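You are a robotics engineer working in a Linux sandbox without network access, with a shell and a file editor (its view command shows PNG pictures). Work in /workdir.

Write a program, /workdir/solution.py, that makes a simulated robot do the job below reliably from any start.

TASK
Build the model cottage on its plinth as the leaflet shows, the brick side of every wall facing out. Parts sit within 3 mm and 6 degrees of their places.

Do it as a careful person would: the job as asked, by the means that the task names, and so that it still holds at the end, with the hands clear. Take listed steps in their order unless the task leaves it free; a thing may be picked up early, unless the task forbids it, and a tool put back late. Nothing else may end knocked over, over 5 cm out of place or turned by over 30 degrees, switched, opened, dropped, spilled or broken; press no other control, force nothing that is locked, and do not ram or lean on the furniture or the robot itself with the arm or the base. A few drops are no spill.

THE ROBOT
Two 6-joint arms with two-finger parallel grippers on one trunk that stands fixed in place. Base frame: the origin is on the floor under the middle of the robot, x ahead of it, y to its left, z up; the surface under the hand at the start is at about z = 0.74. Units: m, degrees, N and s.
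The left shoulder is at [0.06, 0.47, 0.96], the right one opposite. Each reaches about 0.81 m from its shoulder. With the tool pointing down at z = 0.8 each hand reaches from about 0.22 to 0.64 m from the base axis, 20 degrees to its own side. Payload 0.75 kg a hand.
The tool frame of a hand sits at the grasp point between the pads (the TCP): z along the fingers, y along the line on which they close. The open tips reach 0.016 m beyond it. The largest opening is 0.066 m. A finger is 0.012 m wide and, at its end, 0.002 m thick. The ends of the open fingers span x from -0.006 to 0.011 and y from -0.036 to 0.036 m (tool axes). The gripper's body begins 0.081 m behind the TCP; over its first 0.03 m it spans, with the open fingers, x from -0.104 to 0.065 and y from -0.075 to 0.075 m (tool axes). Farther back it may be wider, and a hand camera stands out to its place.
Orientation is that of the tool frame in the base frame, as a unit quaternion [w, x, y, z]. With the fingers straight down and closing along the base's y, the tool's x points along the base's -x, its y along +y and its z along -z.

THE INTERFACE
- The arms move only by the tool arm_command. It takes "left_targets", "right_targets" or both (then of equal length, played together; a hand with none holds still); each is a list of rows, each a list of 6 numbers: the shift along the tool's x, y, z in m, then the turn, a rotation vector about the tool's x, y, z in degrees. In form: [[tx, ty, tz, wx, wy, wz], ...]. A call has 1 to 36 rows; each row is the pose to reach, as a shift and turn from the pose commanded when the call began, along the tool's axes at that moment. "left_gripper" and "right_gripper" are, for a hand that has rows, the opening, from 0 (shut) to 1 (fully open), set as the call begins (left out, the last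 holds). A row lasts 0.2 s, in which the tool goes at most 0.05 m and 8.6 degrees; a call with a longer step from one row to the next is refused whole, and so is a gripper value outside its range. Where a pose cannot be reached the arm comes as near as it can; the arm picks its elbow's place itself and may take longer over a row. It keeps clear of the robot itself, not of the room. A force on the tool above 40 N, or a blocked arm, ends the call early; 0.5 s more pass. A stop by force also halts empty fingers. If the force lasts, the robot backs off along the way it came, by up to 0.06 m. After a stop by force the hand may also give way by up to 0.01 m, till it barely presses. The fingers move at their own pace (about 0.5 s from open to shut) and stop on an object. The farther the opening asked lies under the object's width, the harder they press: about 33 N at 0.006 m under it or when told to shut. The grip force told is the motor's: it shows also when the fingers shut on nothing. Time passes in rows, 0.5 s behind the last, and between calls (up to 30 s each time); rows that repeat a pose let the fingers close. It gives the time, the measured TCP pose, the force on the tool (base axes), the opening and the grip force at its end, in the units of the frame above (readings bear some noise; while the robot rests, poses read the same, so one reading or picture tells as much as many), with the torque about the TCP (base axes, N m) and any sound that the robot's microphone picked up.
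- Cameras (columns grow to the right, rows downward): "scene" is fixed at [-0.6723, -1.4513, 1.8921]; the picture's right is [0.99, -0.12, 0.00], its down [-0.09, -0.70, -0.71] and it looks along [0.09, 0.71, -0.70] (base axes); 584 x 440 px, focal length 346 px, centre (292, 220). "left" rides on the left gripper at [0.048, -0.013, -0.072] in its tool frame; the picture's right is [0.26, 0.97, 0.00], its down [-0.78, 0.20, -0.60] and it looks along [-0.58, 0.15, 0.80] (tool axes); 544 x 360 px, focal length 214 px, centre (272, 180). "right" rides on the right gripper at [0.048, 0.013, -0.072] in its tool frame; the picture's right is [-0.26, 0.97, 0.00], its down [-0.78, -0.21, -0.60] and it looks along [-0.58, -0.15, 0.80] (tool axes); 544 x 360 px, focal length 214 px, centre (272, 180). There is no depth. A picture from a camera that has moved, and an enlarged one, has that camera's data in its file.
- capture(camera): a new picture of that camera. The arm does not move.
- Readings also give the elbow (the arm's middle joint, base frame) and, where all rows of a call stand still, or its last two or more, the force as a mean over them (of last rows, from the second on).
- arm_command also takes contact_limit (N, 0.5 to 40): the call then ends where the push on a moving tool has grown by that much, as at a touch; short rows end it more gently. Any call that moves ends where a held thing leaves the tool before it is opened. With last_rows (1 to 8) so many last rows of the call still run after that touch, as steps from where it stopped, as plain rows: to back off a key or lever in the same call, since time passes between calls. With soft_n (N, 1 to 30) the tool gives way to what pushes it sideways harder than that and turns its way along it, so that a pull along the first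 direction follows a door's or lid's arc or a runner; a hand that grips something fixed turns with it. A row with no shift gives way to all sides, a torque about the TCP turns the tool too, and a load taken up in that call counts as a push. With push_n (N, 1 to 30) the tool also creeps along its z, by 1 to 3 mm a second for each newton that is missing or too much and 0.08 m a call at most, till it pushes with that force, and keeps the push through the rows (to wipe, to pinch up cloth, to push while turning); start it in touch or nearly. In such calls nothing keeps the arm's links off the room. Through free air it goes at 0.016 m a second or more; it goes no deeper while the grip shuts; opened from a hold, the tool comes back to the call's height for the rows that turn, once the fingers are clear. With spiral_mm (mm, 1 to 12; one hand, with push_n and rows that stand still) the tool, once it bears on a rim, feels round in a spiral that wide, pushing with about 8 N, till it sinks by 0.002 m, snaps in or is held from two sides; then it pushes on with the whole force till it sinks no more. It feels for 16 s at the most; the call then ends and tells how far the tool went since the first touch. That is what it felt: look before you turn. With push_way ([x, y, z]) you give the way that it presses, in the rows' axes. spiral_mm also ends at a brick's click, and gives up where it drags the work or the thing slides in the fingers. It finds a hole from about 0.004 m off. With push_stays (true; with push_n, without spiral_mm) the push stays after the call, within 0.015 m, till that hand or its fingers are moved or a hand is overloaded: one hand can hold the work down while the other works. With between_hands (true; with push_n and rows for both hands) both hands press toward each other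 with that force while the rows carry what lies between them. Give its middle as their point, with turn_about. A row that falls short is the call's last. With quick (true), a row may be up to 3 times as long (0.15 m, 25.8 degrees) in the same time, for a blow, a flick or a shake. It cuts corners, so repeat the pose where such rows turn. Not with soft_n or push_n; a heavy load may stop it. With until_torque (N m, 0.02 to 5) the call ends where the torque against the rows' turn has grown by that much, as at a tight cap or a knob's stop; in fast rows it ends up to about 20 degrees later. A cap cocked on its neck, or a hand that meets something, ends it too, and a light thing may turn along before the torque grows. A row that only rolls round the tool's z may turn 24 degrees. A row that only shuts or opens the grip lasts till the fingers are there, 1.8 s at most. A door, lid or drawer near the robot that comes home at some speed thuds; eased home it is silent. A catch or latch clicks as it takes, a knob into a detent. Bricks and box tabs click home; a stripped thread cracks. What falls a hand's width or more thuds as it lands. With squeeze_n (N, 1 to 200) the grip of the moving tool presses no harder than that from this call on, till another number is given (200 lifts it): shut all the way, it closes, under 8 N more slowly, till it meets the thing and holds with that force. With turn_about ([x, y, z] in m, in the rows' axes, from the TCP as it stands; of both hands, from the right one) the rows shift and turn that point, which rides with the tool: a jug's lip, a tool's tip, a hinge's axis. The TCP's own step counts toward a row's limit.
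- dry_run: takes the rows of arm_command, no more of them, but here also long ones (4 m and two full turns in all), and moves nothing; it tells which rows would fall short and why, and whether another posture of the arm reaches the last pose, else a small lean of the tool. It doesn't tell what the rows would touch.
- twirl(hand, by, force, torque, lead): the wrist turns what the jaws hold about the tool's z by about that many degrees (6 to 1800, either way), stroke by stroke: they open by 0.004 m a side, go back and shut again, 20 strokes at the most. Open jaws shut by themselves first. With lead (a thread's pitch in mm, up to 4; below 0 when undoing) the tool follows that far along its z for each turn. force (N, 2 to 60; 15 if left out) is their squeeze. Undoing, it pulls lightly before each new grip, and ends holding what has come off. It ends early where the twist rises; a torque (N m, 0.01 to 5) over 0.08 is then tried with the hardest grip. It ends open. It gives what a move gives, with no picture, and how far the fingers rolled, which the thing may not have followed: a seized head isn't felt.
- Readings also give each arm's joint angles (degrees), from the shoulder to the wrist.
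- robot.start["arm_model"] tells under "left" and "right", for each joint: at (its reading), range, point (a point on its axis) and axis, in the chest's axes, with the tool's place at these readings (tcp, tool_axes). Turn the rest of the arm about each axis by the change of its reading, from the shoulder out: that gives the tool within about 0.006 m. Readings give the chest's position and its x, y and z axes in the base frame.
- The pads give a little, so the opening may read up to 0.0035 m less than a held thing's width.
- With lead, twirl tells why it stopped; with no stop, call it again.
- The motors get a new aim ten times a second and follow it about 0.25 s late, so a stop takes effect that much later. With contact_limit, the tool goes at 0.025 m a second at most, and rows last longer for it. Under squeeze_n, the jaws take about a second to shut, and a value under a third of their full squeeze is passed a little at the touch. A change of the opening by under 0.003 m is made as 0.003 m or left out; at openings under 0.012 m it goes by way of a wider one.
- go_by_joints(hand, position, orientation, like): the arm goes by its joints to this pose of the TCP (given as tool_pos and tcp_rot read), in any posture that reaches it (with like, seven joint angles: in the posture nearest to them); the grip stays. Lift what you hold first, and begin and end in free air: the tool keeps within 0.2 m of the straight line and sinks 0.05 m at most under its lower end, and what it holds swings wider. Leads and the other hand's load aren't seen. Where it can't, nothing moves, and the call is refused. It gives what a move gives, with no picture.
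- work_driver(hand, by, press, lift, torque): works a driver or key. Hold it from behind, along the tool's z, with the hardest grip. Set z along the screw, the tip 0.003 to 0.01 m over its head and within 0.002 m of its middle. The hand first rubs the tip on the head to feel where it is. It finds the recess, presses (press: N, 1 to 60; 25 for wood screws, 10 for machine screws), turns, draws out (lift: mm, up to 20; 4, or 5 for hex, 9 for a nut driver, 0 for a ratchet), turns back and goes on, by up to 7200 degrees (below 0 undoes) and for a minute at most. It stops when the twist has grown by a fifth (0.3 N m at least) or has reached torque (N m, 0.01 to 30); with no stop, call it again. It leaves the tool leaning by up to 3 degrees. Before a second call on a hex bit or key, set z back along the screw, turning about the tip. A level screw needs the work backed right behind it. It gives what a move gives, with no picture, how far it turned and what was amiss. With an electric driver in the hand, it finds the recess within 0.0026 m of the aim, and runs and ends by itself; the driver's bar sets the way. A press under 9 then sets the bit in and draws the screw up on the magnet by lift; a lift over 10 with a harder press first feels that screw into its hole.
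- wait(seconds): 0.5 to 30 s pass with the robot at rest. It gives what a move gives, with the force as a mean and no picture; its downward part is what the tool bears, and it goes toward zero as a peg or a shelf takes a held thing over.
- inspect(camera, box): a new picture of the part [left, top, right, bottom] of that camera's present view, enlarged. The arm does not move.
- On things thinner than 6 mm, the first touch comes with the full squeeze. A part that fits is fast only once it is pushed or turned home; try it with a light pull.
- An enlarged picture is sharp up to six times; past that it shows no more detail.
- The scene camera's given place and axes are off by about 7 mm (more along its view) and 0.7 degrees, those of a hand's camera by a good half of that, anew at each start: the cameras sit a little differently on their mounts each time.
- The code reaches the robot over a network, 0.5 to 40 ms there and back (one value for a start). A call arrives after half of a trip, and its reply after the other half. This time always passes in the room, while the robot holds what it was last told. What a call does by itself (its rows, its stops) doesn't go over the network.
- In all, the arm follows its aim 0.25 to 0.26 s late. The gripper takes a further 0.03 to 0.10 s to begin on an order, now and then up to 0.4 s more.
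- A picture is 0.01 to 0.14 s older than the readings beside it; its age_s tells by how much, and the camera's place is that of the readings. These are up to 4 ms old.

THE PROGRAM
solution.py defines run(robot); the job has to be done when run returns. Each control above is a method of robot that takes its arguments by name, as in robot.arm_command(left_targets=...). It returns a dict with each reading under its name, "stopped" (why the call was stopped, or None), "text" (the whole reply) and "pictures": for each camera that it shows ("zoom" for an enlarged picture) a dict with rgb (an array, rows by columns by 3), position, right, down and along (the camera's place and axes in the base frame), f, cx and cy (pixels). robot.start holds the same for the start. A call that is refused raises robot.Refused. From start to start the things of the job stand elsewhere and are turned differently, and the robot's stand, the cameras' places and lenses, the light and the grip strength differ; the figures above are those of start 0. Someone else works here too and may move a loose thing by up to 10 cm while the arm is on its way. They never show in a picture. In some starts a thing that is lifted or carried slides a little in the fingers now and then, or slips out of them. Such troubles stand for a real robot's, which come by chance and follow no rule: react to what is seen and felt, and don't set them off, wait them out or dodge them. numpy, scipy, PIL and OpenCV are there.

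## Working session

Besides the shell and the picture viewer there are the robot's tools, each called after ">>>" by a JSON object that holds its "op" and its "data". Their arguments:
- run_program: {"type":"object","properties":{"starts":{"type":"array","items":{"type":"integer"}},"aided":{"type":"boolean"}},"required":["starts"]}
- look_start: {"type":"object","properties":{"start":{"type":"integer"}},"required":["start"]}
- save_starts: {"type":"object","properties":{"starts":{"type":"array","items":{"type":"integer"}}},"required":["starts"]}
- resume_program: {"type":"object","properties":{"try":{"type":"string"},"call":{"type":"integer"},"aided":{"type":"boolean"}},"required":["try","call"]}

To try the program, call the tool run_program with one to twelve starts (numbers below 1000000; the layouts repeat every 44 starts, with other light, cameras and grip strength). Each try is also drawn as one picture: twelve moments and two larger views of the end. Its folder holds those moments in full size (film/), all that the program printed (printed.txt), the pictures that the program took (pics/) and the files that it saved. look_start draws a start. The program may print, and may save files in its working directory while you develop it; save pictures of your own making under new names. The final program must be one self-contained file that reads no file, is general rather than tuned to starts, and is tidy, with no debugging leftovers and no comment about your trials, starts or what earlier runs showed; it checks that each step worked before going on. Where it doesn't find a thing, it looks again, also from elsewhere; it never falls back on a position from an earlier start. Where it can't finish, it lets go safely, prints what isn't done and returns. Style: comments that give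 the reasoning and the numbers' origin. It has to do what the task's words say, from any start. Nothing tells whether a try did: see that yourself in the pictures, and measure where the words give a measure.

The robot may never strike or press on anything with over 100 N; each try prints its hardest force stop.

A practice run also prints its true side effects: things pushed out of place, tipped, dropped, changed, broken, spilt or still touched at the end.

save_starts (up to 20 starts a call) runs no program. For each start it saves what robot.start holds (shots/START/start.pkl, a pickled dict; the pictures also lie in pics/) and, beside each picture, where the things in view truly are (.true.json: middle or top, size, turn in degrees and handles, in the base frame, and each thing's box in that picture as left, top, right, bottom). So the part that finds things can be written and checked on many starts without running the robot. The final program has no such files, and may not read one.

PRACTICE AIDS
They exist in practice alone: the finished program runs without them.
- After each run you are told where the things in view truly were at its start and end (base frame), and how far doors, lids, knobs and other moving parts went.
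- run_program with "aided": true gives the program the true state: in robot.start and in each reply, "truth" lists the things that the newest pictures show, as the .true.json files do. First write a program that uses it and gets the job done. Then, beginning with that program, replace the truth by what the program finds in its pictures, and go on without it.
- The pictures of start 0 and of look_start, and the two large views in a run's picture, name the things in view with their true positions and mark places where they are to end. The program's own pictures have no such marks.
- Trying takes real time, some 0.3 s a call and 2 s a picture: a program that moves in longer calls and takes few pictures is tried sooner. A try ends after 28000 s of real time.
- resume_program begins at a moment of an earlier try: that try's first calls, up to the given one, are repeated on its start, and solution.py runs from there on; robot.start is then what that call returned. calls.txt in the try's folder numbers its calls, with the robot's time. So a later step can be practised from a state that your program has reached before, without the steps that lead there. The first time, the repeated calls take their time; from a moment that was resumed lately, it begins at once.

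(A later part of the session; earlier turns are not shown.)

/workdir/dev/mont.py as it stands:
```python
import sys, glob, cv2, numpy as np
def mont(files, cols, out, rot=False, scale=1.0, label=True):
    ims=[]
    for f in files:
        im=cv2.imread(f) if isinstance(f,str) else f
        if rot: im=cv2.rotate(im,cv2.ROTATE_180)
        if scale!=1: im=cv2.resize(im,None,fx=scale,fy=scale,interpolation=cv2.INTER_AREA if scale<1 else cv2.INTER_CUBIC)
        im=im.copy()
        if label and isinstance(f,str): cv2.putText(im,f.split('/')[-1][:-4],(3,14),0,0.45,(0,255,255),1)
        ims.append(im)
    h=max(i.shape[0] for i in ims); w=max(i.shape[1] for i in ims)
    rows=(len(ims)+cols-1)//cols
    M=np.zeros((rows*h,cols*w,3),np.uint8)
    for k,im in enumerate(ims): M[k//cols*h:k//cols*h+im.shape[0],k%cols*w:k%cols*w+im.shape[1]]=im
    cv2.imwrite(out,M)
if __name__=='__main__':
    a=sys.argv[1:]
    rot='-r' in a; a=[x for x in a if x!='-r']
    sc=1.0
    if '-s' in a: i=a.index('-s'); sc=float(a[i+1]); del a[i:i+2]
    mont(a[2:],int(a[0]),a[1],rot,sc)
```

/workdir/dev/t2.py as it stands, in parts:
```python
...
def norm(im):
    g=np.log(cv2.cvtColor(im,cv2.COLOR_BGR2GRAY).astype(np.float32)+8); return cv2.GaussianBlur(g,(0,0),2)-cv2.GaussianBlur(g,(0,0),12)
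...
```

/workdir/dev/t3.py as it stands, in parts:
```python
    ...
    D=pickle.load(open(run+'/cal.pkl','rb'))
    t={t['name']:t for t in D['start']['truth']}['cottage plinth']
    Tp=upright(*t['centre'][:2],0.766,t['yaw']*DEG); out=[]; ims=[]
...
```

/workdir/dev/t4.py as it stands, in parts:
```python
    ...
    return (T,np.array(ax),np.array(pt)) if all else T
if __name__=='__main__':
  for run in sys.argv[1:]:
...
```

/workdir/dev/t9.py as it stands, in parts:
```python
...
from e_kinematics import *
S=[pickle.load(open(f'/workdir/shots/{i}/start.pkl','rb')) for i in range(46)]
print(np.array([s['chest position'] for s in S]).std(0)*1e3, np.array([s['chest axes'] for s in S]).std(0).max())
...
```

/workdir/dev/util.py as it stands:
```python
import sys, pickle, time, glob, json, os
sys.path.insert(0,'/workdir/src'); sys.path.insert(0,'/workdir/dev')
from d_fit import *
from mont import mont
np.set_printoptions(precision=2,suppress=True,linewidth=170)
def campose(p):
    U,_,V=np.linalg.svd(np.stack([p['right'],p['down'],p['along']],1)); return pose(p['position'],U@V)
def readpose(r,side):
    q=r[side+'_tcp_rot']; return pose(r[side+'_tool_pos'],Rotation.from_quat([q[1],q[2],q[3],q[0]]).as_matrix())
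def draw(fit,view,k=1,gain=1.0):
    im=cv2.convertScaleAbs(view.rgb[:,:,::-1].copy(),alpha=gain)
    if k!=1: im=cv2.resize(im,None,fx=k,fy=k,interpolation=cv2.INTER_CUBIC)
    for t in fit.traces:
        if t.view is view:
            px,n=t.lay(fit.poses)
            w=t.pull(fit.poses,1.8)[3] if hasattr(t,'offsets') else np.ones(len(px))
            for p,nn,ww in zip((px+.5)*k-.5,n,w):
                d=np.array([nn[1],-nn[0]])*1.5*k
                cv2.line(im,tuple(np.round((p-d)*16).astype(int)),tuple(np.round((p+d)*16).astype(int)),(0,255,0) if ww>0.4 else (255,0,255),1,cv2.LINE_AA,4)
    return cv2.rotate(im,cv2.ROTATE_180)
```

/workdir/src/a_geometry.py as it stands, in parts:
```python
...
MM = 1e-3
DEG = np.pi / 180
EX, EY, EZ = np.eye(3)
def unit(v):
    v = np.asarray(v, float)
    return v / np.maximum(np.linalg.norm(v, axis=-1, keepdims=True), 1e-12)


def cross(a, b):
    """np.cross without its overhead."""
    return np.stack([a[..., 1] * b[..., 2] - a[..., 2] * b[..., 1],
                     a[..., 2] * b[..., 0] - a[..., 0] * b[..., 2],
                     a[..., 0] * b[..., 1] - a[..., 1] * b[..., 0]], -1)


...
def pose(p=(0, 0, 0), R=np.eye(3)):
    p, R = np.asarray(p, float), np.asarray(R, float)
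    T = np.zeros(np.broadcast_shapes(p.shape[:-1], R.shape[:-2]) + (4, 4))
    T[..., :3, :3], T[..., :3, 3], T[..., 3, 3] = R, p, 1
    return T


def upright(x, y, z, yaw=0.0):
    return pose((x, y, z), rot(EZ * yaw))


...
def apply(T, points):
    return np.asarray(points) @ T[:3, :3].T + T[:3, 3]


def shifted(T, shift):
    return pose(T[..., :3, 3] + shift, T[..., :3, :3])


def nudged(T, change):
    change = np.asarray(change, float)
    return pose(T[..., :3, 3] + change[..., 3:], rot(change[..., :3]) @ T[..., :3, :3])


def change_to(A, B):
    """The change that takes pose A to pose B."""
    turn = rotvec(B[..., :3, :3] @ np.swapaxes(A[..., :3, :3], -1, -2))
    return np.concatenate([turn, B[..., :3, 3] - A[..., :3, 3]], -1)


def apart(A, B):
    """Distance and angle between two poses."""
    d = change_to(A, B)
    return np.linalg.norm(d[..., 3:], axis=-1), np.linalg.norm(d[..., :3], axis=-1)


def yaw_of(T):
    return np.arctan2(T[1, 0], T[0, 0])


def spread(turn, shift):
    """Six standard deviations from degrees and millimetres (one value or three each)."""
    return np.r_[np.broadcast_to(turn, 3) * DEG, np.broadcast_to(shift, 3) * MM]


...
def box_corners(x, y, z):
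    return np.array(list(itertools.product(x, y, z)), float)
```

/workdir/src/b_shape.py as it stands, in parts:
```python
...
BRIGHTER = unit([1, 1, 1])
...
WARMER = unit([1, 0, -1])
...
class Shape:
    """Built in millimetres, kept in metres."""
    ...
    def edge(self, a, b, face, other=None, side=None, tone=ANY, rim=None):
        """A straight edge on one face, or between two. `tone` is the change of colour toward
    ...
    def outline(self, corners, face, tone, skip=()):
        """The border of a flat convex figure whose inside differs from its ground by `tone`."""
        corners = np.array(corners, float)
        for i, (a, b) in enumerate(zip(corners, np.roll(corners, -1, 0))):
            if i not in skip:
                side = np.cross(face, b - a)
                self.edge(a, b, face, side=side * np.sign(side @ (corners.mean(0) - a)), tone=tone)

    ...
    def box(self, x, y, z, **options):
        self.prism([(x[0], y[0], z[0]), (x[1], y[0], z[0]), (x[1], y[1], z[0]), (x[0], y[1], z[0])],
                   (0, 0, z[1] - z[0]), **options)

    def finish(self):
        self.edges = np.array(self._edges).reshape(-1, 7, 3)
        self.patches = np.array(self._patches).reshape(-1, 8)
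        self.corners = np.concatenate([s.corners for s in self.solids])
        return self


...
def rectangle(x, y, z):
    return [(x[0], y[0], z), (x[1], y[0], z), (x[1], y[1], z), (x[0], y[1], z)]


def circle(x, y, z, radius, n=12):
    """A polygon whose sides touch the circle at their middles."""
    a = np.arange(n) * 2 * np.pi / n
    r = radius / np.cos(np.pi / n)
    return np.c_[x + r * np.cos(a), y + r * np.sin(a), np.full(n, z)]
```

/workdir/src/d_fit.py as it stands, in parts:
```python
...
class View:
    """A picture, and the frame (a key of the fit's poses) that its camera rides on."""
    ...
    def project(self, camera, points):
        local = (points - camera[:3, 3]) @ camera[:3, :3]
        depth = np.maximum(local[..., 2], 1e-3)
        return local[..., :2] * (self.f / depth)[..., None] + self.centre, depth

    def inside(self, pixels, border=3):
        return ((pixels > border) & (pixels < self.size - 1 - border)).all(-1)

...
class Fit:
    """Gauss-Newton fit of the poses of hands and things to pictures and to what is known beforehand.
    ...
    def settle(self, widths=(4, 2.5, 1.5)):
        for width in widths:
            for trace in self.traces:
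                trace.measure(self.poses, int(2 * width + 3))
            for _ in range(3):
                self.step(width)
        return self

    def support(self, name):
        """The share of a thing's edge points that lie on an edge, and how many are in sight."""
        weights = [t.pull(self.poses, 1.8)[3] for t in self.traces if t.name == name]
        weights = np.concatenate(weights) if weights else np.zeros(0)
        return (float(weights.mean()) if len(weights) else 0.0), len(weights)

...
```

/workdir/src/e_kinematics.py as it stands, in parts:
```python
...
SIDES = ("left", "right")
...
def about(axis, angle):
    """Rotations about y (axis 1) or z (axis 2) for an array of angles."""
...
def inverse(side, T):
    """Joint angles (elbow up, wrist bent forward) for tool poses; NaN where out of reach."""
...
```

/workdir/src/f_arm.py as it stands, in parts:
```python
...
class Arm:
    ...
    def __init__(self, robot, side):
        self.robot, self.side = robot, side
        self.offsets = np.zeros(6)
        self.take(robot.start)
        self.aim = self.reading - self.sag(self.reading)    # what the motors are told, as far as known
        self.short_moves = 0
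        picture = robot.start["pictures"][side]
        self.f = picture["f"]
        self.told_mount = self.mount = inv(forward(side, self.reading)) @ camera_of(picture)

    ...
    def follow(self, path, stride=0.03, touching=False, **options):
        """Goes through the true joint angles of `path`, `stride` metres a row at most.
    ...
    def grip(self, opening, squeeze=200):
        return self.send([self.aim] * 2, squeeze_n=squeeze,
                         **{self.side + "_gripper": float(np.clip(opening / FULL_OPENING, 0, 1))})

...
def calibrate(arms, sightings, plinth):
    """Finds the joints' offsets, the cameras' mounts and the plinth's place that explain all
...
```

View /tmp/m.png

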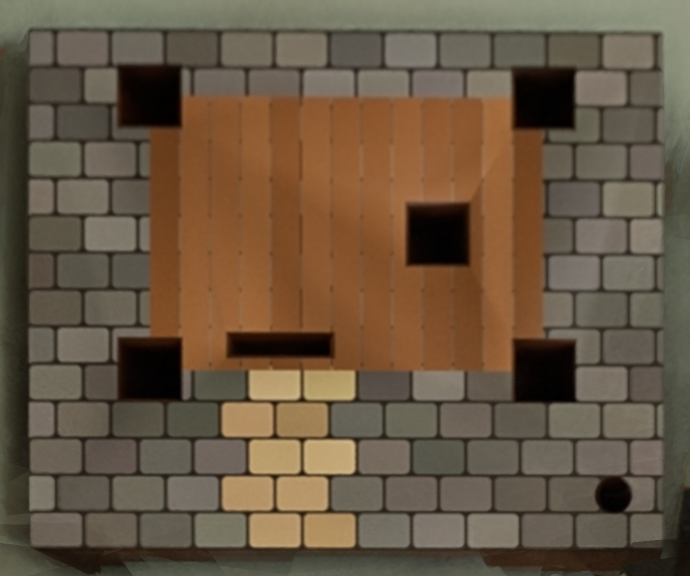

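```bash
cd /workdir; cat > src/c_kit.py <<'E'
from b_shape import *  # DEV

TABLE = 0.74
PLINTH_TOP = TABLE + 0.026
PIER_SOCKETS = [(-65, -26), (65, -26), (65, 64), (-65, 64)]
STACK_SOCKET, DOOR_SLOT, LAMP_HOLE = (30, 19), (-22, -18.4), (88.5, -68)
FLOOR, PATH = ((-65, 65), (-26, 64)), ((-37, -1), (-86, -26))
HOLES = [((x - u, x + u), (y - v, y + v)) for (x, y), u, v in
         [(p, 10.5, 10.5) for p in PIER_SOCKETS + [STACK_SOCKET]] + [(DOOR_SLOT, 17.7, 4.2), (LAMP_HOLE, 6, 6)]]


def within(x, y, areas, by=0.0):
    return np.any([(u[0] - by < x) & (x < u[1] + by) & (v[0] - by < y) & (y < v[1] + by) for u, v in areas], 0)


def plinth_shape(cobbles=True):
    """Origin: the middle of the top; x to the right and y away, seen from the door."""
    s = Shape(6)
    s.box((-105, 105), (-86, 86), (-26, 0))
    for x, y in HOLES[:-1]:
        s.outline(rectangle(x, y, 0), EZ, -BRIGHTER)
    s.outline(circle(*LAMP_HOLE, 0, 6), EZ, -BRIGHTER)
    for a, b, side in (((-53, -26), (53, -26), EY), ((-53, 64), (53, 64), -EY),
                       ((-65, -14), (-65, 52), EX), ((65, -14), (65, 52), -EX)):
        s.edge(a + (0,), b + (0,), EZ, side=side, tone=WARMER)
    for row in range(14 * cobbles):
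        y = -86 + (row + 0.5) * 172 / 14
        for x in np.arange(-96 - 9 * (row % 2), 106, 18):
            for side, half in ((EX, 8.4), (-EX, 8.4), (EY, 5.55), (-EY, 5.55)):
                p = np.array([x, y, 0]) - side * half
                if abs(p[0]) < 103 and abs(p[1]) < 84 and not within(p[0], p[1], HOLES + [FLOOR], 2.5):
                    way = np.cross(EZ, side)
                    s.edge(p - way, p + way, EZ, side=side, tone=BRIGHTER)
    return s.finish()
E
cat > src/g_plinth.py <<'E'
from f_arm import *  # DEV
from c_kit import *  # DEV

PLINTH, BARE_PLINTH = plinth_shape(), plinth_shape(cobbles=False)


def plinth_guesses(view, camera, count=6):
    """Poses of the plinth, best first, from a top view of the table in 4 mm cells: a warm floor
    and path in cold cobbles, and dark holes. Correlation makes it independent of the light."""
    cell, n = 4, 200
    x, y = np.meshgrid(np.arange(-102, 103, cell), np.arange(-84, 85, cell))
    hole = within(x, y, HOLES)
    warmth = np.where(within(x, y, [FLOOR]), 1, 0.5 * within(x, y, [PATH])) * ~hole + 0.4 * hole
    template = np.dstack([warmth, -0.8 * hole]).astype(np.float32)
    picture = np.dstack([view.log[..., 0] - view.log[..., 2], 0.5 * view.log.mean(2)])
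    u, v = np.meshgrid(np.arange(n) - n / 2, np.arange(n) - n / 2)
    found = []
    # An uncalibrated camera may be 6 degrees off, which makes the plinth look a tenth larger or smaller.
    for z, yaw in itertools.product((-0.03, 0, 0.03), np.arange(0, 360, 6) * DEG):
        T = upright(0.47, 0, PLINTH_TOP + z, yaw)
        pixels = view.project(camera, apply(T, np.dstack([u, v, 0 * u]) * cell * MM))[0].astype(np.float32)
        top = cv2.remap(picture, pixels, None, cv2.INTER_LINEAR, borderValue=picture.mean((0, 1)).tolist())
        _, score, _, at = cv2.minMaxLoc(cv2.matchTemplate(top, template, cv2.TM_CCOEFF_NORMED))
        middle = (np.array(at) + (np.array(x.shape[::-1]) - 1) / 2 - n / 2) * cell * MM
        found.append((score, T @ upright(*middle, 0)))
    return [T for _, T in sorted(found, key=lambda f: -f[0])[:count]]


def sight_plinth(view, tool, guess, slack):
    """Fits the plinth to one picture, first without the cobbles, whose pattern repeats."""
    poses = {view.frame: tool, "plinth": guess}
    for shape, widths in ((BARE_PLINTH, (10, 7, 5, 3, 2)), (PLINTH, (2.5, 1.5, 1.5))):
        fit = Fit([view], poses, {"plinth": (None, guess, slack)}, {"plinth": (shape, 0)}, ["plinth"], 600)
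        poses = fit.settle(widths).poses
    return fit
E
cat > dev/t10.py <<'E'
from util import *
from g_plinth import *
ims=[];res=[]
for i in range(0,46):
    s=pickle.load(open(f'/workdir/shots/{i}/start.pkl','rb'))
    tr={t['name']:t for t in json.load(open(f'/workdir/shots/{i}/pics/000_scene.true.json'))['things']}
    for side in SIDES:
        if 'cottage plinth' not in tr: continue
        t=tr['cottage plinth']; Tp=upright(*t['centre'][:2],0.766,t['yaw']*DEG)
        v=View(s['pictures'][side],side,np.eye(4)); cam=campose(s['pictures'][side])
        px=v.project(cam,apply(Tp,np.array(rectangle((-.1,.1),(-.08,.08),0))))[0]
        if v.inside(px).sum()<3: continue
        t0=time.time(); G=plinth_guesses(v,cam); t1=time.time()
        F=[sight_plinth(v,cam,g,spread(5,25)) for g in G]; f=max(F,key=lambda f:f.support('plinth')[0])
        print(i,side,np.array([f.support('plinth')[0] for f in F]),change_to(Tp,f.poses['plinth'])/spread(1,1),round(t1-t0,1),round(time.time()-t1,1))
        if f.support('plinth')[0]<0.45: ims.append(draw(f,v))
if ims: mont(ims[:9],3,'/tmp/m.png')
E
OMP_NUM_THREADS=1 python3 dev/t10.py
```

```text
0 left [0.22 0.22 0.19 0.23 0.22 0.21] [ -3.28   4.54 -97.83 -87.08 360.16  -5.46] 2.4 0.3
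0 right [0.23 0.21 0.22 0.21 0.21 0.24] [  5.08  11.58 -81.19 -14.66 215.05   7.13] 2.3 0.2
1 left [0.56 0.56 0.37 0.43 0.37 0.28] [ -4.74   1.55  -0.31  -8.87 -25.69   2.76] 2.2 0.3
1 right [0.62 0.58 0.62 0.62 0.62 0.58] [-0.08 -1.85 -4.32 19.44 -6.55 -1.71] 2.3 0.3
2 left [0.63 0.63 0.63 0.63 0.42 0.63] [-0.42 -0.7  -2.03 -1.4  -1.61 -7.55] 2.3 0.3
2 right [0.26 0.27 0.26 0.26 0.24 0.28] [  2.99   0.98  -1.37 -81.67 213.2  -34.23] 2.3 0.2
3 left [0.51 0.51 0.28 0.31 0.21 0.2 ] [ -2.25  -1.52   1.17  11.28 -13.18  -1.63] 2.4 0.3
3 right [0.17 0.18 0.25 0.25 0.25 0.25] [  5.33  -2.16 102.19 -30.07 109.91  19.42] 2.3 0.2
4 left [0.47 0.66 0.44 0.43 0.66 0.31] [ 1.79 -1.18 -2.28  2.41  8.66 -7.27] 2.3 0.3
4 right [0.2  0.19 0.63 0.2  0.18 0.18] [  3.26   2.81   2.18 -22.87  16.79   4.53] 2.3 0.3
5 left [0.66 0.66 0.66 0.66 0.66 0.66] [  1.04   1.46  -3.21 -12.76   5.1   -3.65] 2.3 0.3
5 right [0.29 0.3  0.19 0.19 0.18 0.18] [ -2.3   -4.29  -8.59 -94.61 223.05 -38.43] 2.3 0.2
6 left [0.24 0.23 0.23 0.23 0.25 0.25] [  5.97   1.52  86.7   59.71 359.15  -1.87] 2.3 0.3
6 right [0.63 0.63 0.63 0.63 0.63 0.36] [ 1.63 -2.68  2.44  4.41  9.97 -0.39] 2.3 0.2
7 right [0.61 0.61 0.61 0.61 0.31 0.61] [ 0.52  0.69  0.94 -1.76  1.02 -4.71] 2.3 0.3
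8 left [0.32 0.22 0.31 0.22 0.29 0.23] [  -5.06   10.18    5.48  -67.9  -194.01  -23.98] 2.3 0.2
8 right [0.65 0.65 0.52 0.66 0.65 0.65] [ 1.49  1.32 -3.16  0.12  0.39  2.17] 2.3 0.3
9 right [0.24 0.24 0.23 0.21 0.21 0.21] [ -7.22   7.89 -77.95 -63.48 166.39  50.23] 2.3 0.2
10 left [0.2  0.26 0.26 0.28 0.27 0.29] [ -15.57   10.94 -114.86  121.48  348.42   26.82] 2.3 0.3
10 right [0.66 0.66 0.66 0.66 0.65 0.31] [ -3.02   0.11  -1.73   3.65 -16.12 -13.61] 2.3 0.3
11 left [0.27 0.3  0.25 0.29 0.25 0.33] [   6.1    -2.04   11.86 -115.2  -149.39   29.19] 2.3 0.2
11 right [0.27 0.26 0.26 0.27 0.26 0.24] [  -1.54   -4.26   -3.9  -131.17  190.2    28.74] 2.3 0.2
12 left [0.25 0.22 0.25 0.25 0.2  0.22] [   6.51    4.01   -6.74 -137.74 -128.49    1.79] 2.4 0.2
12 right [0.23 0.19 0.23 0.26 0.18 0.26] [   8.45    5.56  -92.32 -137.46 -171.99   24.2 ] 2.4 0.3
13 left [0.62 0.62 0.62 0.62 0.62 0.62] [ 0.42  0.02  1.46  5.4   3.09 -4.75] 2.4 0.3
13 right [0.74 0.74 0.74 0.74 0.74 0.74] [  2.18   3.52   2.48 -17.18   2.72  -1.32] 2.4 0.3
14 left [0.17 0.51 0.16 0.51 0.16 0.32] [  2.32  -1.57  -1.33   9.47  17.71 -15.16] 2.4 0.3
14 right [0.54 0.55 0.55 0.53 0.28 0.26] [-1.89 -2.92  0.59 10.36 -9.47 -7.72] 2.4 0.2
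15 left [0.27 0.29 0.29 0.29 0.32 0.27] [  -0.28    3.31    7.67  -53.43 -171.2    15.34] 1.9 0.1
15 right [0.67 0.67 0.42 0.67 0.67 0.42] [ 0.96 -0.93 -0.23  7.26 -0.37  2.67] 1.6 0.2
16 left [0.18 0.2  0.21 0.18 0.14 0.23] [ -4.19   3.63 -81.2   60.02 359.2   14.31] 1.6 0.1
16 right [0.51 0.51 0.5  0.5  0.34 0.32] [  0.2   -0.53   3.27  -4.66   8.61 -21.5 ] 1.5 0.1
17 right [0.27 0.26 0.28 0.3  0.24 0.29] [ -3.52  -2.64 -72.14  -8.87 169.24 -21.88] 1.6 0.1
18 left [0.62 0.62 0.62 0.55 0.29 0.39] [ 1.37 -1.92 -2.69  5.97  1.39 -4.84] 1.6 0.2
18 right [0.5  0.5  0.5  0.5  0.5  0.24] [ -0.81  -1.57   1.67   5.07  -8.17 -10.1 ] 1.6 0.2
19 left [0.19 0.19 0.21 0.15 0.17 0.19] [  -5.09   -1.42   -5.03 -261.74  272.86  -12.19] 1.6 0.1
19 right [0.27 0.25 0.26 0.23 0.23 0.25] [  -0.19    5.43 -131.64   24.58  230.28  -18.95] 1.6 0.1
20 left [0.55 0.18 0.16 0.19 0.21 0.22] [ 2.29 -2.56 -3.94  7.6   5.24  1.09] 1.7 0.1
20 right [0.62 0.62 0.31 0.5  0.62 0.62] [  2.19   1.77   0.95 -15.28  11.25   4.39] 1.6 0.1
21 left [0.59 0.59 0.57 0.59 0.39 0.59] [ -2.28  -3.33  -0.48  17.44 -18.4   -2.14] 1.6 0.2
21 right [0.21 0.29 0.28 0.29 0.26 0.26] [  -1.06   -2.4  -124.58  -18.08  167.62    9.87] 1.6 0.1
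22 left [0.24 0.24 0.26 0.22 0.24 0.17] [  5.81   0.53 172.25  51.82 252.97  13.04] 1.6 0.1
22 right [0.15 0.17 0.14 0.15 0.17 0.13] [ -5.46  -4.24  77.85 -53.63 223.35 -65.32] 1.6 0.1
23 left [0.21 0.21 0.19 0.22 0.2  0.21] [  -0.75    5.37    3.42 -111.04 -168.22   23.49] 1.6 0.1
23 right [0.22 0.24 0.22 0.23 0.2  0.26] [  2.11   5.74 -11.03 -96.54 205.71 -19.39] 1.8 0.2
24 right [0.64 0.64 0.64 0.64 0.64 0.41] [  0.64   2.79  -1.85 -15.52 -12.34  -5.64] 1.8 0.1
25 left [0.28 0.48 0.47 0.28 0.23 0.26] [ -3.13   2.31  -0.87 -22.46 -17.81   9.54] 1.6 0.1
26 left [0.62 0.62 0.62 0.62 0.62 0.35] [ -6.94   3.44   0.53 -22.85 -35.16  21.67] 1.6 0.1
26 right [0.16 0.16 0.16 0.19 0.15 0.19] [ -1.73  10.63   0.52 -93.42 162.96  31.32] 1.5 0.1
27 left [0.28 0.63 0.22 0.29 0.5  0.27] [ -3.58   1.79   2.39  -6.63 -12.8    3.57] 1.6 0.1
27 right [0.64 0.64 0.64 0.64 0.64 0.64] [-0.51 -1.34 -0.44  3.9   3.81 -5.42] 1.6 0.1
28 left [0.61 0.61 0.61 0.61 0.34 0.59] [ 0.99  0.12 -0.1   2.24  6.29 -0.32] 1.6 0.1
28 right [0.66 0.67 0.66 0.66 0.66 0.67] [  2.68   2.45  -1.79 -11.1    8.36   0.66] 1.6 0.1
29 left [0.17 0.16 0.15 0.2  0.2  0.14] [ 13.48  18.17 167.96 237.34 398.73 -21.94] 1.8 0.1
29 right [0.69 0.69 0.69 0.69 0.69 0.69] [ -3.72  -3.11   3.79  10.43 -19.77 -10.61] 1.6 0.1
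30 left [0.52 0.52 0.5  0.29 0.52 0.52] [-2.49  1.24  3.15  1.2  -5.02 -5.27] 1.6 0.1
30 right [0.59 0.59 0.44 0.59 0.59 0.32] [ 0.4   1.45 -0.73 -9.54 -5.1   1.26] 1.6 0.2
31 left [0.66 0.66 0.66 0.66 0.66 0.66] [ 1.46 -1.81 -4.    2.15  1.77 -2.97] 1.7 0.2
31 right [0.24 0.24 0.25 0.23 0.2  0.24] [  3.1   -4.91 167.7   31.8  143.32  14.65] 1.6 0.1
32 left [0.57 0.57 0.26 0.27 0.32 0.28] [ -3.89   3.54   5.37  -5.15 -10.76   8.62] 1.7 0.1
32 right [0.62 0.24 0.25 0.21 0.22 0.2 ] [ 1.11 -1.21  2.35 -3.01  5.11  1.22] 1.6 0.1
33 left [0.21 0.21 0.2  0.2  0.2  0.25] [   2.41   -8.14    2.11 -118.63 -185.4    14.02] 2.2 0.2
33 right [0.19 0.21 0.2  0.18 0.24 0.17] [ -0.58  -4.46 -43.67   0.35 164.64 -42.21] 2.3 0.1
34 left [0.28 0.29 0.3  0.28 0.28 0.2 ] [  5.73  -5.23  10.62 -93.51 230.89  38.26] 1.5 0.1
34 right [0.52 0.52 0.53 0.52 0.53 0.53] [ -1.26   2.52  -2.67   2.41 -19.47 -13.05] 1.6 0.2
35 left [0.63 0.63 0.63 0.63 0.63 0.63] [-1.07  2.27 -1.17 -8.72  2.73 -6.11] 1.6 0.2
35 right [0.63 0.62 0.62 0.62 0.63 0.63] [ 0.96  2.   -4.64  6.39 -6.9  -2.93] 1.6 0.2
36 left [0.2  0.18 0.18 0.2  0.19 0.18] [  -6.58    2.69    6.17 -294.5   254.63  -36.65] 1.7 0.1
36 right [0.44 0.26 0.44 0.24 0.29 0.23] [ -2.68  -1.53  -0.53  -1.86 -14.75 -31.05] 1.7 0.2
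37 left [0.14 0.15 0.17 0.15 0.17 0.17] [  -0.22   -6.07 -103.82 -291.48  301.25  -21.1 ] 2.3 0.2
37 right [0.5  0.5  0.29 0.28 0.28 0.35] [ -0.53  -2.17   3.1    2.82   2.73 -21.37] 1.9 0.1
38 left [0.67 0.67 0.67 0.25 0.67 0.25] [ -0.85   2.57  -0.87 -21.47   1.15  -6.34] 1.7 0.2
38 right [0.27 0.25 0.24 0.27 0.27 0.28] [ -6.86  -4.44 -90.61   6.85 225.03 -34.1 ] 1.7 0.1
39 left [0.23 0.23 0.31 0.22 0.22 0.23] [ -5.83   2.36 -96.23  73.18 359.57  24.98] 1.6 0.1
39 right [0.65 0.65 0.65 0.65 0.65 0.59] [-1.05 -0.46  1.44 -1.13 -3.82 -4.47] 1.7 0.2
40 left [0.26 0.21 0.25 0.17 0.18 0.22] [  -3.89    4.3  -170.9    32.39  225.1    25.67] 1.7 0.2
40 right [0.25 0.27 0.25 0.26 0.27 0.26] [ -0.13  -1.48 107.9  -18.04 175.44  24.81] 1.6 0.1
41 left [0.61 0.61 0.61 0.61 0.31 0.27] [ -1.39  -0.66  -3.98  -4.38 -13.13  -4.88] 1.7 0.2
41 right [0.26 0.24 0.22 0.22 0.26 0.21] [ -0.3   -1.77 -93.36 -31.6  180.55  30.95] 1.7 0.1
42 left [0.57 0.26 0.23 0.43 0.23 0.57] [ 2.01 -1.06  5.78 19.54 26.81 -0.55] 1.7 0.1
42 right [0.29 0.31 0.27 0.25 0.3  0.27] [ -2.32  -1.75 -87.8  -39.59 175.24  -1.08] 1.8 0.2
43 left [0.28 0.21 0.21 0.27 0.21 0.21] [  -4.39    5.98   11.77  -95.75 -211.56  -17.36] 2.1 0.2
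44 left [0.53 0.53 0.53 0.28 0.22 0.53] [-1.89  1.69 -1.22 -7.22 -5.42 -9.61] 2.1 0.2
44 right [0.64 0.64 0.64 0.64 0.64 0.63] [ 1.73 -0.69 -2.55 12.72  1.97 -3.12] 2.1 0.2
45 left [0.61 0.61 0.27 0.35 0.61 0.27] [ -4.26   2.12   0.3   -9.6  -20.24  10.48] 2.1 0.2
45 right [0.63 0.63 0.63 0.63 0.63 0.52] [ -1.01  -1.52  -3.98  16.5   -7.16 -11.92] 2.1 0.2
```

```bash
cd /workdir; cat > dev/sv.py <<'E'
"""survey helpers without collision checks"""
from util import *
from g_plinth import *
LOW=np.array([-100,-60,25,-170,15,-170])*DEG; HIGH=np.array([100,70,150,170,118,170])*DEG
DOWN=np.diag([-1.,1,-1])
def ok(q): return ((q>LOW)&(q<HIGH)).all(-1)
def line(arm,T,**kw):
    A=arm.tool; d=change_to(A,T); n=int(max(np.linalg.norm(d[3:])/0.02,np.linalg.norm(d[:3])/(8*DEG)))+1
    Q=inverse(arm.side,nudged(A,d*np.arange(1,n+1)[:,None]/n)); assert np.isfinite(Q).all()
    s=arm.follow(Q,**kw)
    if s: print('STOP',s)
    return s
def go(arm,T):
    q=inverse(arm.side,T); assert ok(q),q/DEG
    s=arm.follow([q],0.04)
    if s: print('STOP',s)
def exact(arm,T,n=2):
    for _ in range(n):
        if apart(arm.tool,T)[0]<0.8*MM: break
        line(arm,T)
def looks(arm,target,n,dist,el=(35,89),rng=np.random.default_rng(0),az=(-180,180)):
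    a,e,r,d=(rng.uniform(*x,n) for x in (np.array(az)*DEG,np.array(el)*DEG,(-np.pi,np.pi),dist))
    R=about(2,a)@about(1,np.pi/2+e)@about(2,r)
    tool=R@about(1,12*DEG)
    T=pose(target-d[:,None]*R[:,:,2]-tool@arm.mount[:3,3],tool); q=inverse(arm.side,T); k=ok(q)
    return T[k],q[k]
def calib(arms,plinth,n=10):
    S=[]
    corners=np.array(rectangle((-.11,.11),(-.09,.09),0))
    for side,sg in (('left',1),('right',-1)): go(arms[side],pose([0.25,0.38*sg,1.08],DOWN))
    for side,sg in (('left',1),('right',-1)):
        arm=arms[side]; T,Q=looks(arm,plinth[:3,3],6000,(0.27,0.40),(45,89))
        k=(T[:,2,3]>0.98)&(T[:,2,2]<-0.6)&(T[:,0,3]<0.56)&(Q[:,4]>30*DEG)&(abs(Q[:,3])<80*DEG); T,Q=T[k],Q[k]
        ch=[np.argmin(abs(Q-arm.q).max(1))]
        while len(ch)<n: ch.append(np.argmax(np.min([np.linalg.norm((Q-Q[c])*[2,2,2,1,1.5,.6],axis=1) for c in ch],0)))
        err=None
        while ch:
            c=min(ch,key=lambda c:abs(Q[c]-arm.q).max()); ch.remove(c); arm.follow([Q[c]],0.04)
            v=arm.picture(apply(plinth,corners*(1.4 if len([s for s in S if s[0]==side])<2 else 1)))
            f=sight_plinth(v,arm.tool,plinth,spread(3,15))
            if f.support('plinth')[0]<0.6:
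                f=max((sight_plinth(v,arm.tool,g,spread(5,25)) for g in plinth_guesses(v,arm.tool@arm.mount)),key=lambda f:f.support('plinth')[0])
            print(side,round(f.support('plinth')[0],2),end='; ')
            if f.support('plinth')[0]>0.55:
                S.append((side,arm.reading,inv(arm.tool@arm.mount)@f.poses['plinth'],f.cov)); plinth,mis=calibrate(arms,S,plinth)
        go(arm,pose([0.25,0.38*sg,1.08],DOWN))
    print('\n',mis,plinth[:3,3],yaw_of(plinth)/DEG)
    for a in arms.values(): print(a.offsets/DEG,change_to(a.told_mount,a.mount)/spread(1,1))
    return plinth
def rec(arm,v): return dict(rgb=v.rgb,f=v.f,cx=v.centre[0]+.5,cy=v.centre[1]+.5,cam=arm.tool@arm.mount,side=arm.side)
E
cat > solution.py <<'E'
import sys; sys.path.insert(0,'/workdir/dev')
from sv import *
def run(robot):
    tr={}
    for t in json.load(open('/workdir/shots/0/pics/000_scene.true.json'))['things']: tr.setdefault(t['name'],[]).append(t)
    arms={s:Arm(robot,s) for s in SIDES}; t=tr['cottage plinth'][0]
    plinth=calib(arms,upright(*t['centre'][:2],0.766,t['yaw']*DEG)); print(t)
    L,R=arms['left'],arms['right']; out=[]
    def side_view(W,target,dist,el,az):
        T,Q=looks(W,np.array(target),40000,(dist,dist+0.01),(el-2,el+2),az=(az-15,az+15))
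        k=np.argmin(abs(Q[:,3])+abs(Q[:,5])*0.5); W.follow([Q[k]],0.04)
    # the gripper
    go(L,pose([0.42,0.15,1.0],DOWN)); L.grip(0.03)
    side_view(R,[0.42,0.15,1.08],0.45,0,80)
    for roll in (-120,-90,-60,-30,0,30,60,90,120,150,180,210):
        T=pose([0.42,0.15,1.0],rot(EZ*(roll-40)*DEG)@DOWN)
        if not ok(inverse('left',T)): continue
        go(L,T)
        for nm,b in (('hand',box_corners((-.11,.11),(-.11,.11),(-.2,.02))),('tips',box_corners((-.04,.04),(-.04,.04),(-.07,.02)))):
            v=R.picture(apply(L.tool,b)); out.append(dict(rec(R,v),what=nm,tool=L.tool,width=L.width))
    pickle.dump(dict(out=out,plinth=plinth,cal={s:(a.offsets,a.mount,a.told_mount) for s,a in arms.items()}),open('grip.pkl','wb'))
    for side,sg in (('left',1),('right',-1)): go(arms[side],pose([0.25,0.38*sg,1.08],DOWN))
E
```

```text
(no output)
```

>>> {"op": "run_program", "data": {"starts": [0]}}

```text
start 0: the program ran to its end; ended at 152 s after 86 calls; force stops 0; side effects: none; picture: runs/013_start0/film.png
truly, at the start (base frame, m): cottage plinth middle [0.441, -0.041, 0.753], turned -81.0 degrees; corner pier middle [0.471, 0.263, 0.791], turned -162.0 degrees; corner pier middle [0.374, 0.15, 0.794], turned -90.0 degrees; corner pier middle [0.446, 0.15, 0.794], turned -90.0 degrees; corner pier middle [0.573, 0.206, 0.783], turned 35.0 degrees; doorway wall middle [0.295, 0.283, 0.786], turned -90.0 degrees; weathered wall middle [0.36, 0.283, 0.786], turned -90.0 degrees; gable wall middle [0.435, 0.283, 0.81], turned -90.0 degrees; gable wall middle [0.51, 0.283, 0.81], turned -90.0 degrees; model door middle [0.316, -0.219, 0.79], turned -91.0 degrees; chimney stack middle [0.312, -0.388, 0.839], turned -91.0 degrees;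 model lamp post middle [0.314, -0.284, 0.799], turned -91.0 degrees; slate roof middle [0.459, -0.286, 0.784], turned -91.0 degrees; chimney pot middle [0.385, -0.405, 0.76], turned -91.0 degrees; wall parts board middle [0.41, 0.235, 0.755], turned -90.0 degrees; roof parts board middle [0.399, -0.305, 0.753], turned -91.0 degrees
truly, at the end (base frame, m): cottage plinth middle [0.441, -0.041, 0.753], turned -81.0 degrees; corner pier middle [0.471, 0.263, 0.791], turned -162.0 degrees; corner pier middle [0.374, 0.15, 0.794], turned -90.0 degrees; corner pier middle [0.446, 0.15, 0.794], turned -90.0 degrees; corner pier middle [0.573, 0.206, 0.783], turned 35.0 degrees; doorway wall middle [0.295, 0.283, 0.786], turned -90.0 degrees; weathered wall middle [0.36, 0.283, 0.786], turned -90.0 degrees; gable wall middle [0.435, 0.283, 0.81], turned -90.0 degrees; gable wall middle [0.51, 0.283, 0.81], turned -90.0 degrees; model door middle [0.316, -0.219, 0.79], turned -91.0 degrees; chimney stack middle [0.312, -0.388, 0.839], turned -91.0 degrees; model lamp post middle [0.314, -0.284, 0.799], turned -91.0 degrees; slate roof middle [0.459, -0.286, 0.784], turned -91.0 degrees; roof parts board middle [0.399, -0.305, 0.753], turned -91.0 degrees; wall parts board middle [0.41, 0.235, 0.755], turned -90.0 degrees; folded t-shirt middle [0.42, -0.613, 0.771], turned -89.0 degrees
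left 0.79; left 0.79; left 0.8; left 0.8; left 0.78; left 0.8; left 0.8; left 0.78; left 0.77; left 0.79; right 0.74; right 0.67; right 0.65; right 0.72; right 0.76; right 0.73; right 0.75; right 0.69; right 0.7; right 0.74; 
 [0.75 0.84 0.6  0.82 0.52 0.7  0.67 1.03 0.52 0.77 0.88 1.66 1.32 1.61 1.38 0.73 0.94 1.02 1.45 1.04] [ 0.44 -0.04  0.77] -81.0674251337475
[-0.84 -0.19  0.66  1.35 -0.87 -1.99] [ 0.11  0.3  -0.03  0.5  -1.99 -5.54]
[ 0.06 -0.14  0.07 -0.33  1.16 -2.8 ] [ 0.02  0.13 -0.1  -0.55  1.98 -3.85]
{'name': 'cottage plinth', 'centre': [0.441, -0.041, 0.753], 'size': [0.21, 0.172, 0.026], 'yaw': -81.0, 'tilt': 0, 'foot_top_z': [0.74, 0.766], 'box': [437, 156, 489, 186]}
```

```bash
cd /workdir; cat > dev/t11.py <<'E'
from util import *
from f_arm import *
D=pickle.load(open('/workdir/runs/013_start0/grip.pkl','rb')); O=D['out']
def rect(o,T,u,v,ur,vr,k,grid=10,gain=1.0,off=0,lab=True):
    """picture o rectified on the plane (u,v) of frame T; ranges in mm, k px/mm"""
    V=View(o,'c',np.eye(4)); u=np.array(u,float); v=np.array(v,float)
    a,b=np.meshgrid(np.arange(ur[0],ur[1],1/k)+.5/k,np.arange(vr[1],vr[0],-1/k)-.5/k)
    P=(a[...,None]*u+b[...,None]*v+np.array(off))*MM
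    m=V.project(o['cam'],apply(T,P))[0].astype(np.float32)
    im=cv2.remap(o['rgb'][:,:,::-1].copy(),m,None,cv2.INTER_CUBIC)
    im=(255*(im/255.)**gain).astype(np.uint8); ov=im.copy()
    for x in range(int(np.ceil(ur[0]/grid))*grid,int(ur[1]),grid):
        X=int((x-ur[0])*k); cv2.line(ov,(X,0),(X,im.shape[0]),(255,255,0) if x else (0,0,255),1)
        if lab and (x%(2*grid)==0): cv2.putText(im,str(x),(X+1,10),0,.35,(0,0,255),1)
    for y in range(int(np.ceil(vr[0]/grid))*grid,int(vr[1]),grid):
        Y=int((vr[1]-y)*k); cv2.line(ov,(0,Y),(im.shape[1],Y),(255,255,0) if y else (0,0,255),1)
        if lab and (y%(2*grid)==0): cv2.putText(im,str(y),(1,Y-1),0,.35,(0,0,255),1)
    return cv2.addWeighted(im,.75,ov,.25,0)
if __name__=='__main__':
    H=[o for o in O if o['what']=='hand']; ims=[]
    for o in H:
        e=apply(inv(o['tool']),o['cam'][:3,3]); print(e*1e3,np.degrees(np.arctan2(e[1],e[0])),o['width'])
    for ax,u in ((1,EX),(0,EY)):
        o=max(H,key=lambda o:abs(unit(apply(inv(o['tool']),o['cam'][:3,3]))[ax]))
        ims.append(rect(o,o['tool'],u,-EZ,(-120,100),(-30,230),3,gain=.6))
    mont(ims,2,'/tmp/m.png')
    g=np.stack(np.meshgrid(np.arange(-130,100,2.),np.arange(-100,101,2.),np.arange(-220,26,2.),indexing='ij'),-1).reshape(-1,3)*MM
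    for o in O:
        V=View(o,'c',np.eye(4)); px=V.project(o['cam'],apply(o['tool'],g))[0]; ins=V.inside(px,1)
        dark=cv2.GaussianBlur(o['rgb'],(0,0),.7).mean(2)<135
        p=np.round(px[ins]).astype(int); keep=np.ones(len(g),bool); keep[ins]=dark[p[:,1],p[:,0]]; g=g[keep]
    g=np.round(g/MM); pickle.dump(g,open('/tmp/vox.pkl','wb'))
    for z in list(range(20,-80,-6))+list(range(-80,-221,-10)):
        s=g[g[:,2]==z]
        if not len(s): continue
        if z>-78:
            f=s[(s[:,1]>0)&(s[:,0]<40)&(s[:,0]>-40)]
            if len(f): print(z,'finger x',f[:,0].min(),f[:,0].max(),'y',f[:,1].min(),f[:,1].max(),'| all x',s[:,0].min(),s[:,0].max(),'y',s[:,1].min(),s[:,1].max())
        else: print(z,'x',s[:,0].min(),s[:,0].max(),'y',s[:,1].min(),s[:,1].max())
E
OMP_NUM_THREADS=1 python3 dev/t11.py
```

```text
[-118.29  437.64 -101.85] 105.12458465822533 0.0299
[-321.96  320.06  -91.75] 135.16919675628978 0.0299
[-439.91  115.94  -94.29] 165.23531029523724 0.0299
[-438.6  -117.52  -90.03] -165.00017492238482 0.0299
[-320.21 -323.18  -88.98] -134.73563756242856 0.0299
[-116.75 -439.55  -92.56] -104.87542775929082 0.0299
[ 119.9  -438.79  -89.89] -74.71671875887178 0.0299
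[ 325.52 -319.79  -95.06] -44.490754251090074 0.0299
[ 439.57 -117.62  -89.85] -14.979706533131857 0.0299
[437.84 120.91 -88.74] 15.437968446965188 0.0299
[115.85 440.21 -94.81] 75.25597638144106 0.0299
2 finger x -2.0 6.0 y 18.0 20.0 | all x -2.0 8.0 y -20.0 20.0
-4 finger x -4.0 10.0 y 18.0 22.0 | all x -6.0 10.0 y -22.0 22.0
-10 finger x -8.0 12.0 y 20.0 26.0 | all x -10.0 12.0 y -26.0 26.0
-16 finger x -10.0 14.0 y 18.0 28.0 | all x -12.0 14.0 y -28.0 28.0
-22 finger x -12.0 16.0 y 20.0 32.0 | all x -16.0 16.0 y -32.0 32.0
-28 finger x -14.0 18.0 y 20.0 34.0 | all x -18.0 18.0 y -34.0 34.0
-34 finger x -18.0 20.0 y 20.0 38.0 | all x -20.0 20.0 y -38.0 38.0
-40 finger x -20.0 24.0 y 22.0 40.0 | all x -24.0 24.0 y -40.0 40.0
-46 finger x -22.0 28.0 y 24.0 40.0 | all x -26.0 28.0 y -42.0 40.0
-52 finger x -24.0 28.0 y 26.0 38.0 | all x -28.0 28.0 y -38.0 38.0
-58 finger x -22.0 20.0 y 22.0 42.0 | all x -22.0 22.0 y -42.0 42.0
-64 finger x -16.0 20.0 y 22.0 42.0 | all x -18.0 20.0 y -42.0 42.0
-70 finger x -16.0 20.0 y 22.0 42.0 | all x -20.0 20.0 y -42.0 42.0
-76 finger x -22.0 28.0 y 2.0 72.0 | all x -26.0 54.0 y -74.0 72.0
-80 x -30.0 58.0 y -72.0 72.0
-90 x -36.0 52.0 y -74.0 72.0
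-100 x -102.0 10.0 y -18.0 20.0
-110 x -108.0 10.0 y -22.0 30.0
-120 x -110.0 10.0 y -28.0 30.0
-130 x -90.0 10.0 y -26.0 34.0
-140 x -20.0 20.0 y -20.0 20.0
-150 x -24.0 24.0 y -24.0 24.0
-160 x -28.0 28.0 y -28.0 26.0
-170 x -28.0 28.0 y -28.0 28.0
-180 x -28.0 24.0 y -24.0 16.0
-190 x -26.0 26.0 y -26.0 26.0
-200 x -26.0 24.0 y -26.0 26.0
-210 x -20.0 20.0 y -20.0 20.0
-220 x -4.0 2.0 y -2.0 4.0
```

View /tmp/m.png

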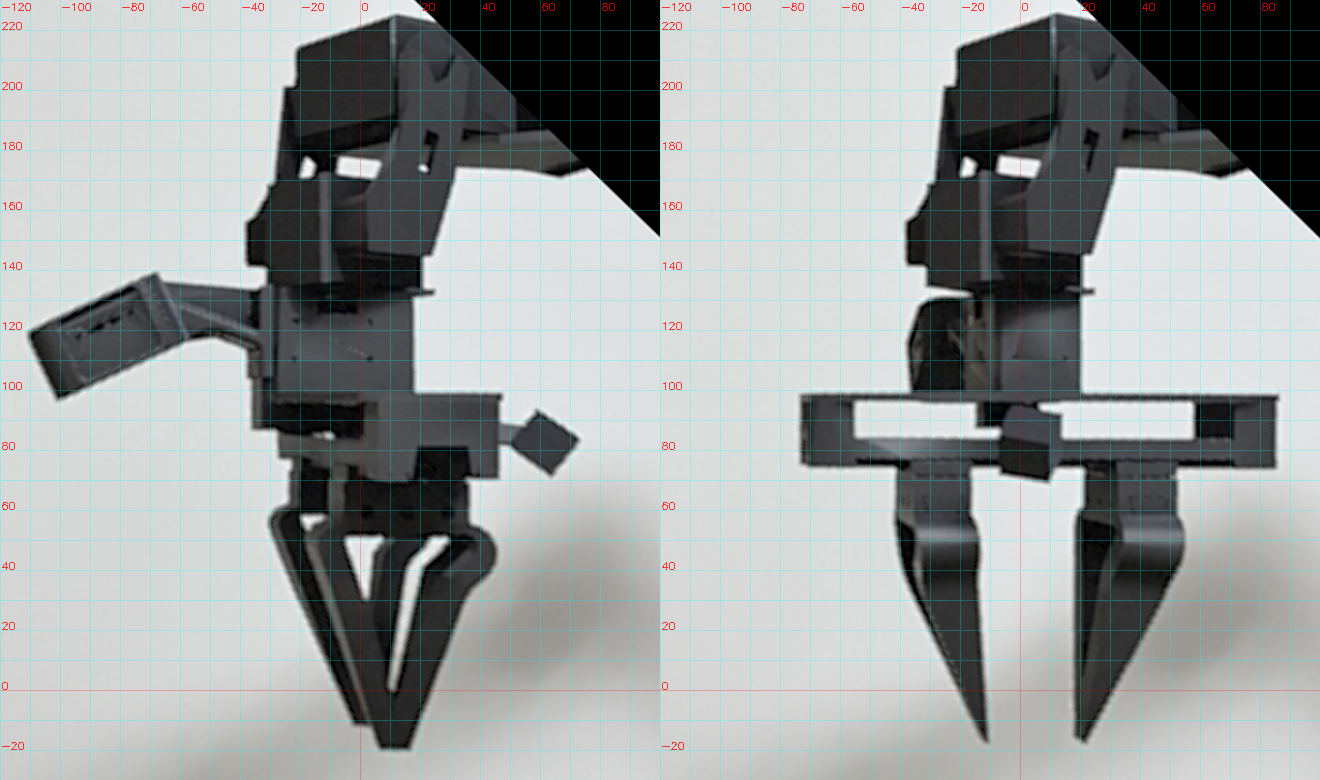

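```bash
cd /workdir; cat > dev/t12.py <<'E'
from t11 import *
def solids(w,side):
    out=[]
    for sg in (1,-1):
        f=np.r_[box_corners((-3,7),(0,2),(16,)),box_corners((-23,33),(4.5,25),(-44,)),box_corners((-28,32),(5,27),(-55,))]
        c=box_corners((-20,23),(4,28),(-76,-55))
        for s in (f,c): out.append((s+[0,w*500,0])*[1,sg,1])
    out.append(box_corners((-24,24),(-75,75),(-96,-73)))
    out.append(box_corners((-36,14),(-22,22),(-132,-85)))
    out.append(box_corners((-21,21),(-21,21),(-11.5,11.5))@rot(EY*25*DEG).T+[-86,0,-117])
    out.append(box_corners((-70,-36),(-15,15),(-135,-112)))
    out.append(box_corners((-8,8),(-8,8),(-8,8))@rot(EY*-36*DEG).T+[55,-14 if side=='left' else 14,-81])
    return out
def over(o,T,w,side,k=1,gain=.6):
    V=View(o,'c',np.eye(4)); im=(255*(o['rgb'][:,:,::-1]/255.)**gain).astype(np.uint8).copy()
    for s in solids(w,side):
        P=apply(T,s*MM); px,d=V.project(o['cam'],P)
        if d.min()>0.005: cv2.polylines(im,[cv2.convexHull((px*16).astype(np.int32))],True,(0,255,0),1,cv2.LINE_AA,4)
    return cv2.rotate(im,cv2.ROTATE_180)
T=[o for o in O if o['what']=='tips']; H=[o for o in O if o['what']=='hand']
ims=[over(o,shifted(o['tool'],[-0.003,0,0]),o['width'],'left') for o in (T[0],T[2],T[5],T[8],H[0],H[3],H[9])]
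s=pickle.load(open('/workdir/shots/0/start.pkl','rb'))
for side in SIDES:
    p=s['pictures'][side]; ims.append(over(dict(p,cam=D['cal'][side][1]),np.eye(4),0.066,side,gain=.5))
mont(ims,3,'/tmp/m.png')
E
OMP_NUM_THREADS=1 python3 dev/t12.py
```

```text
(no output)
```

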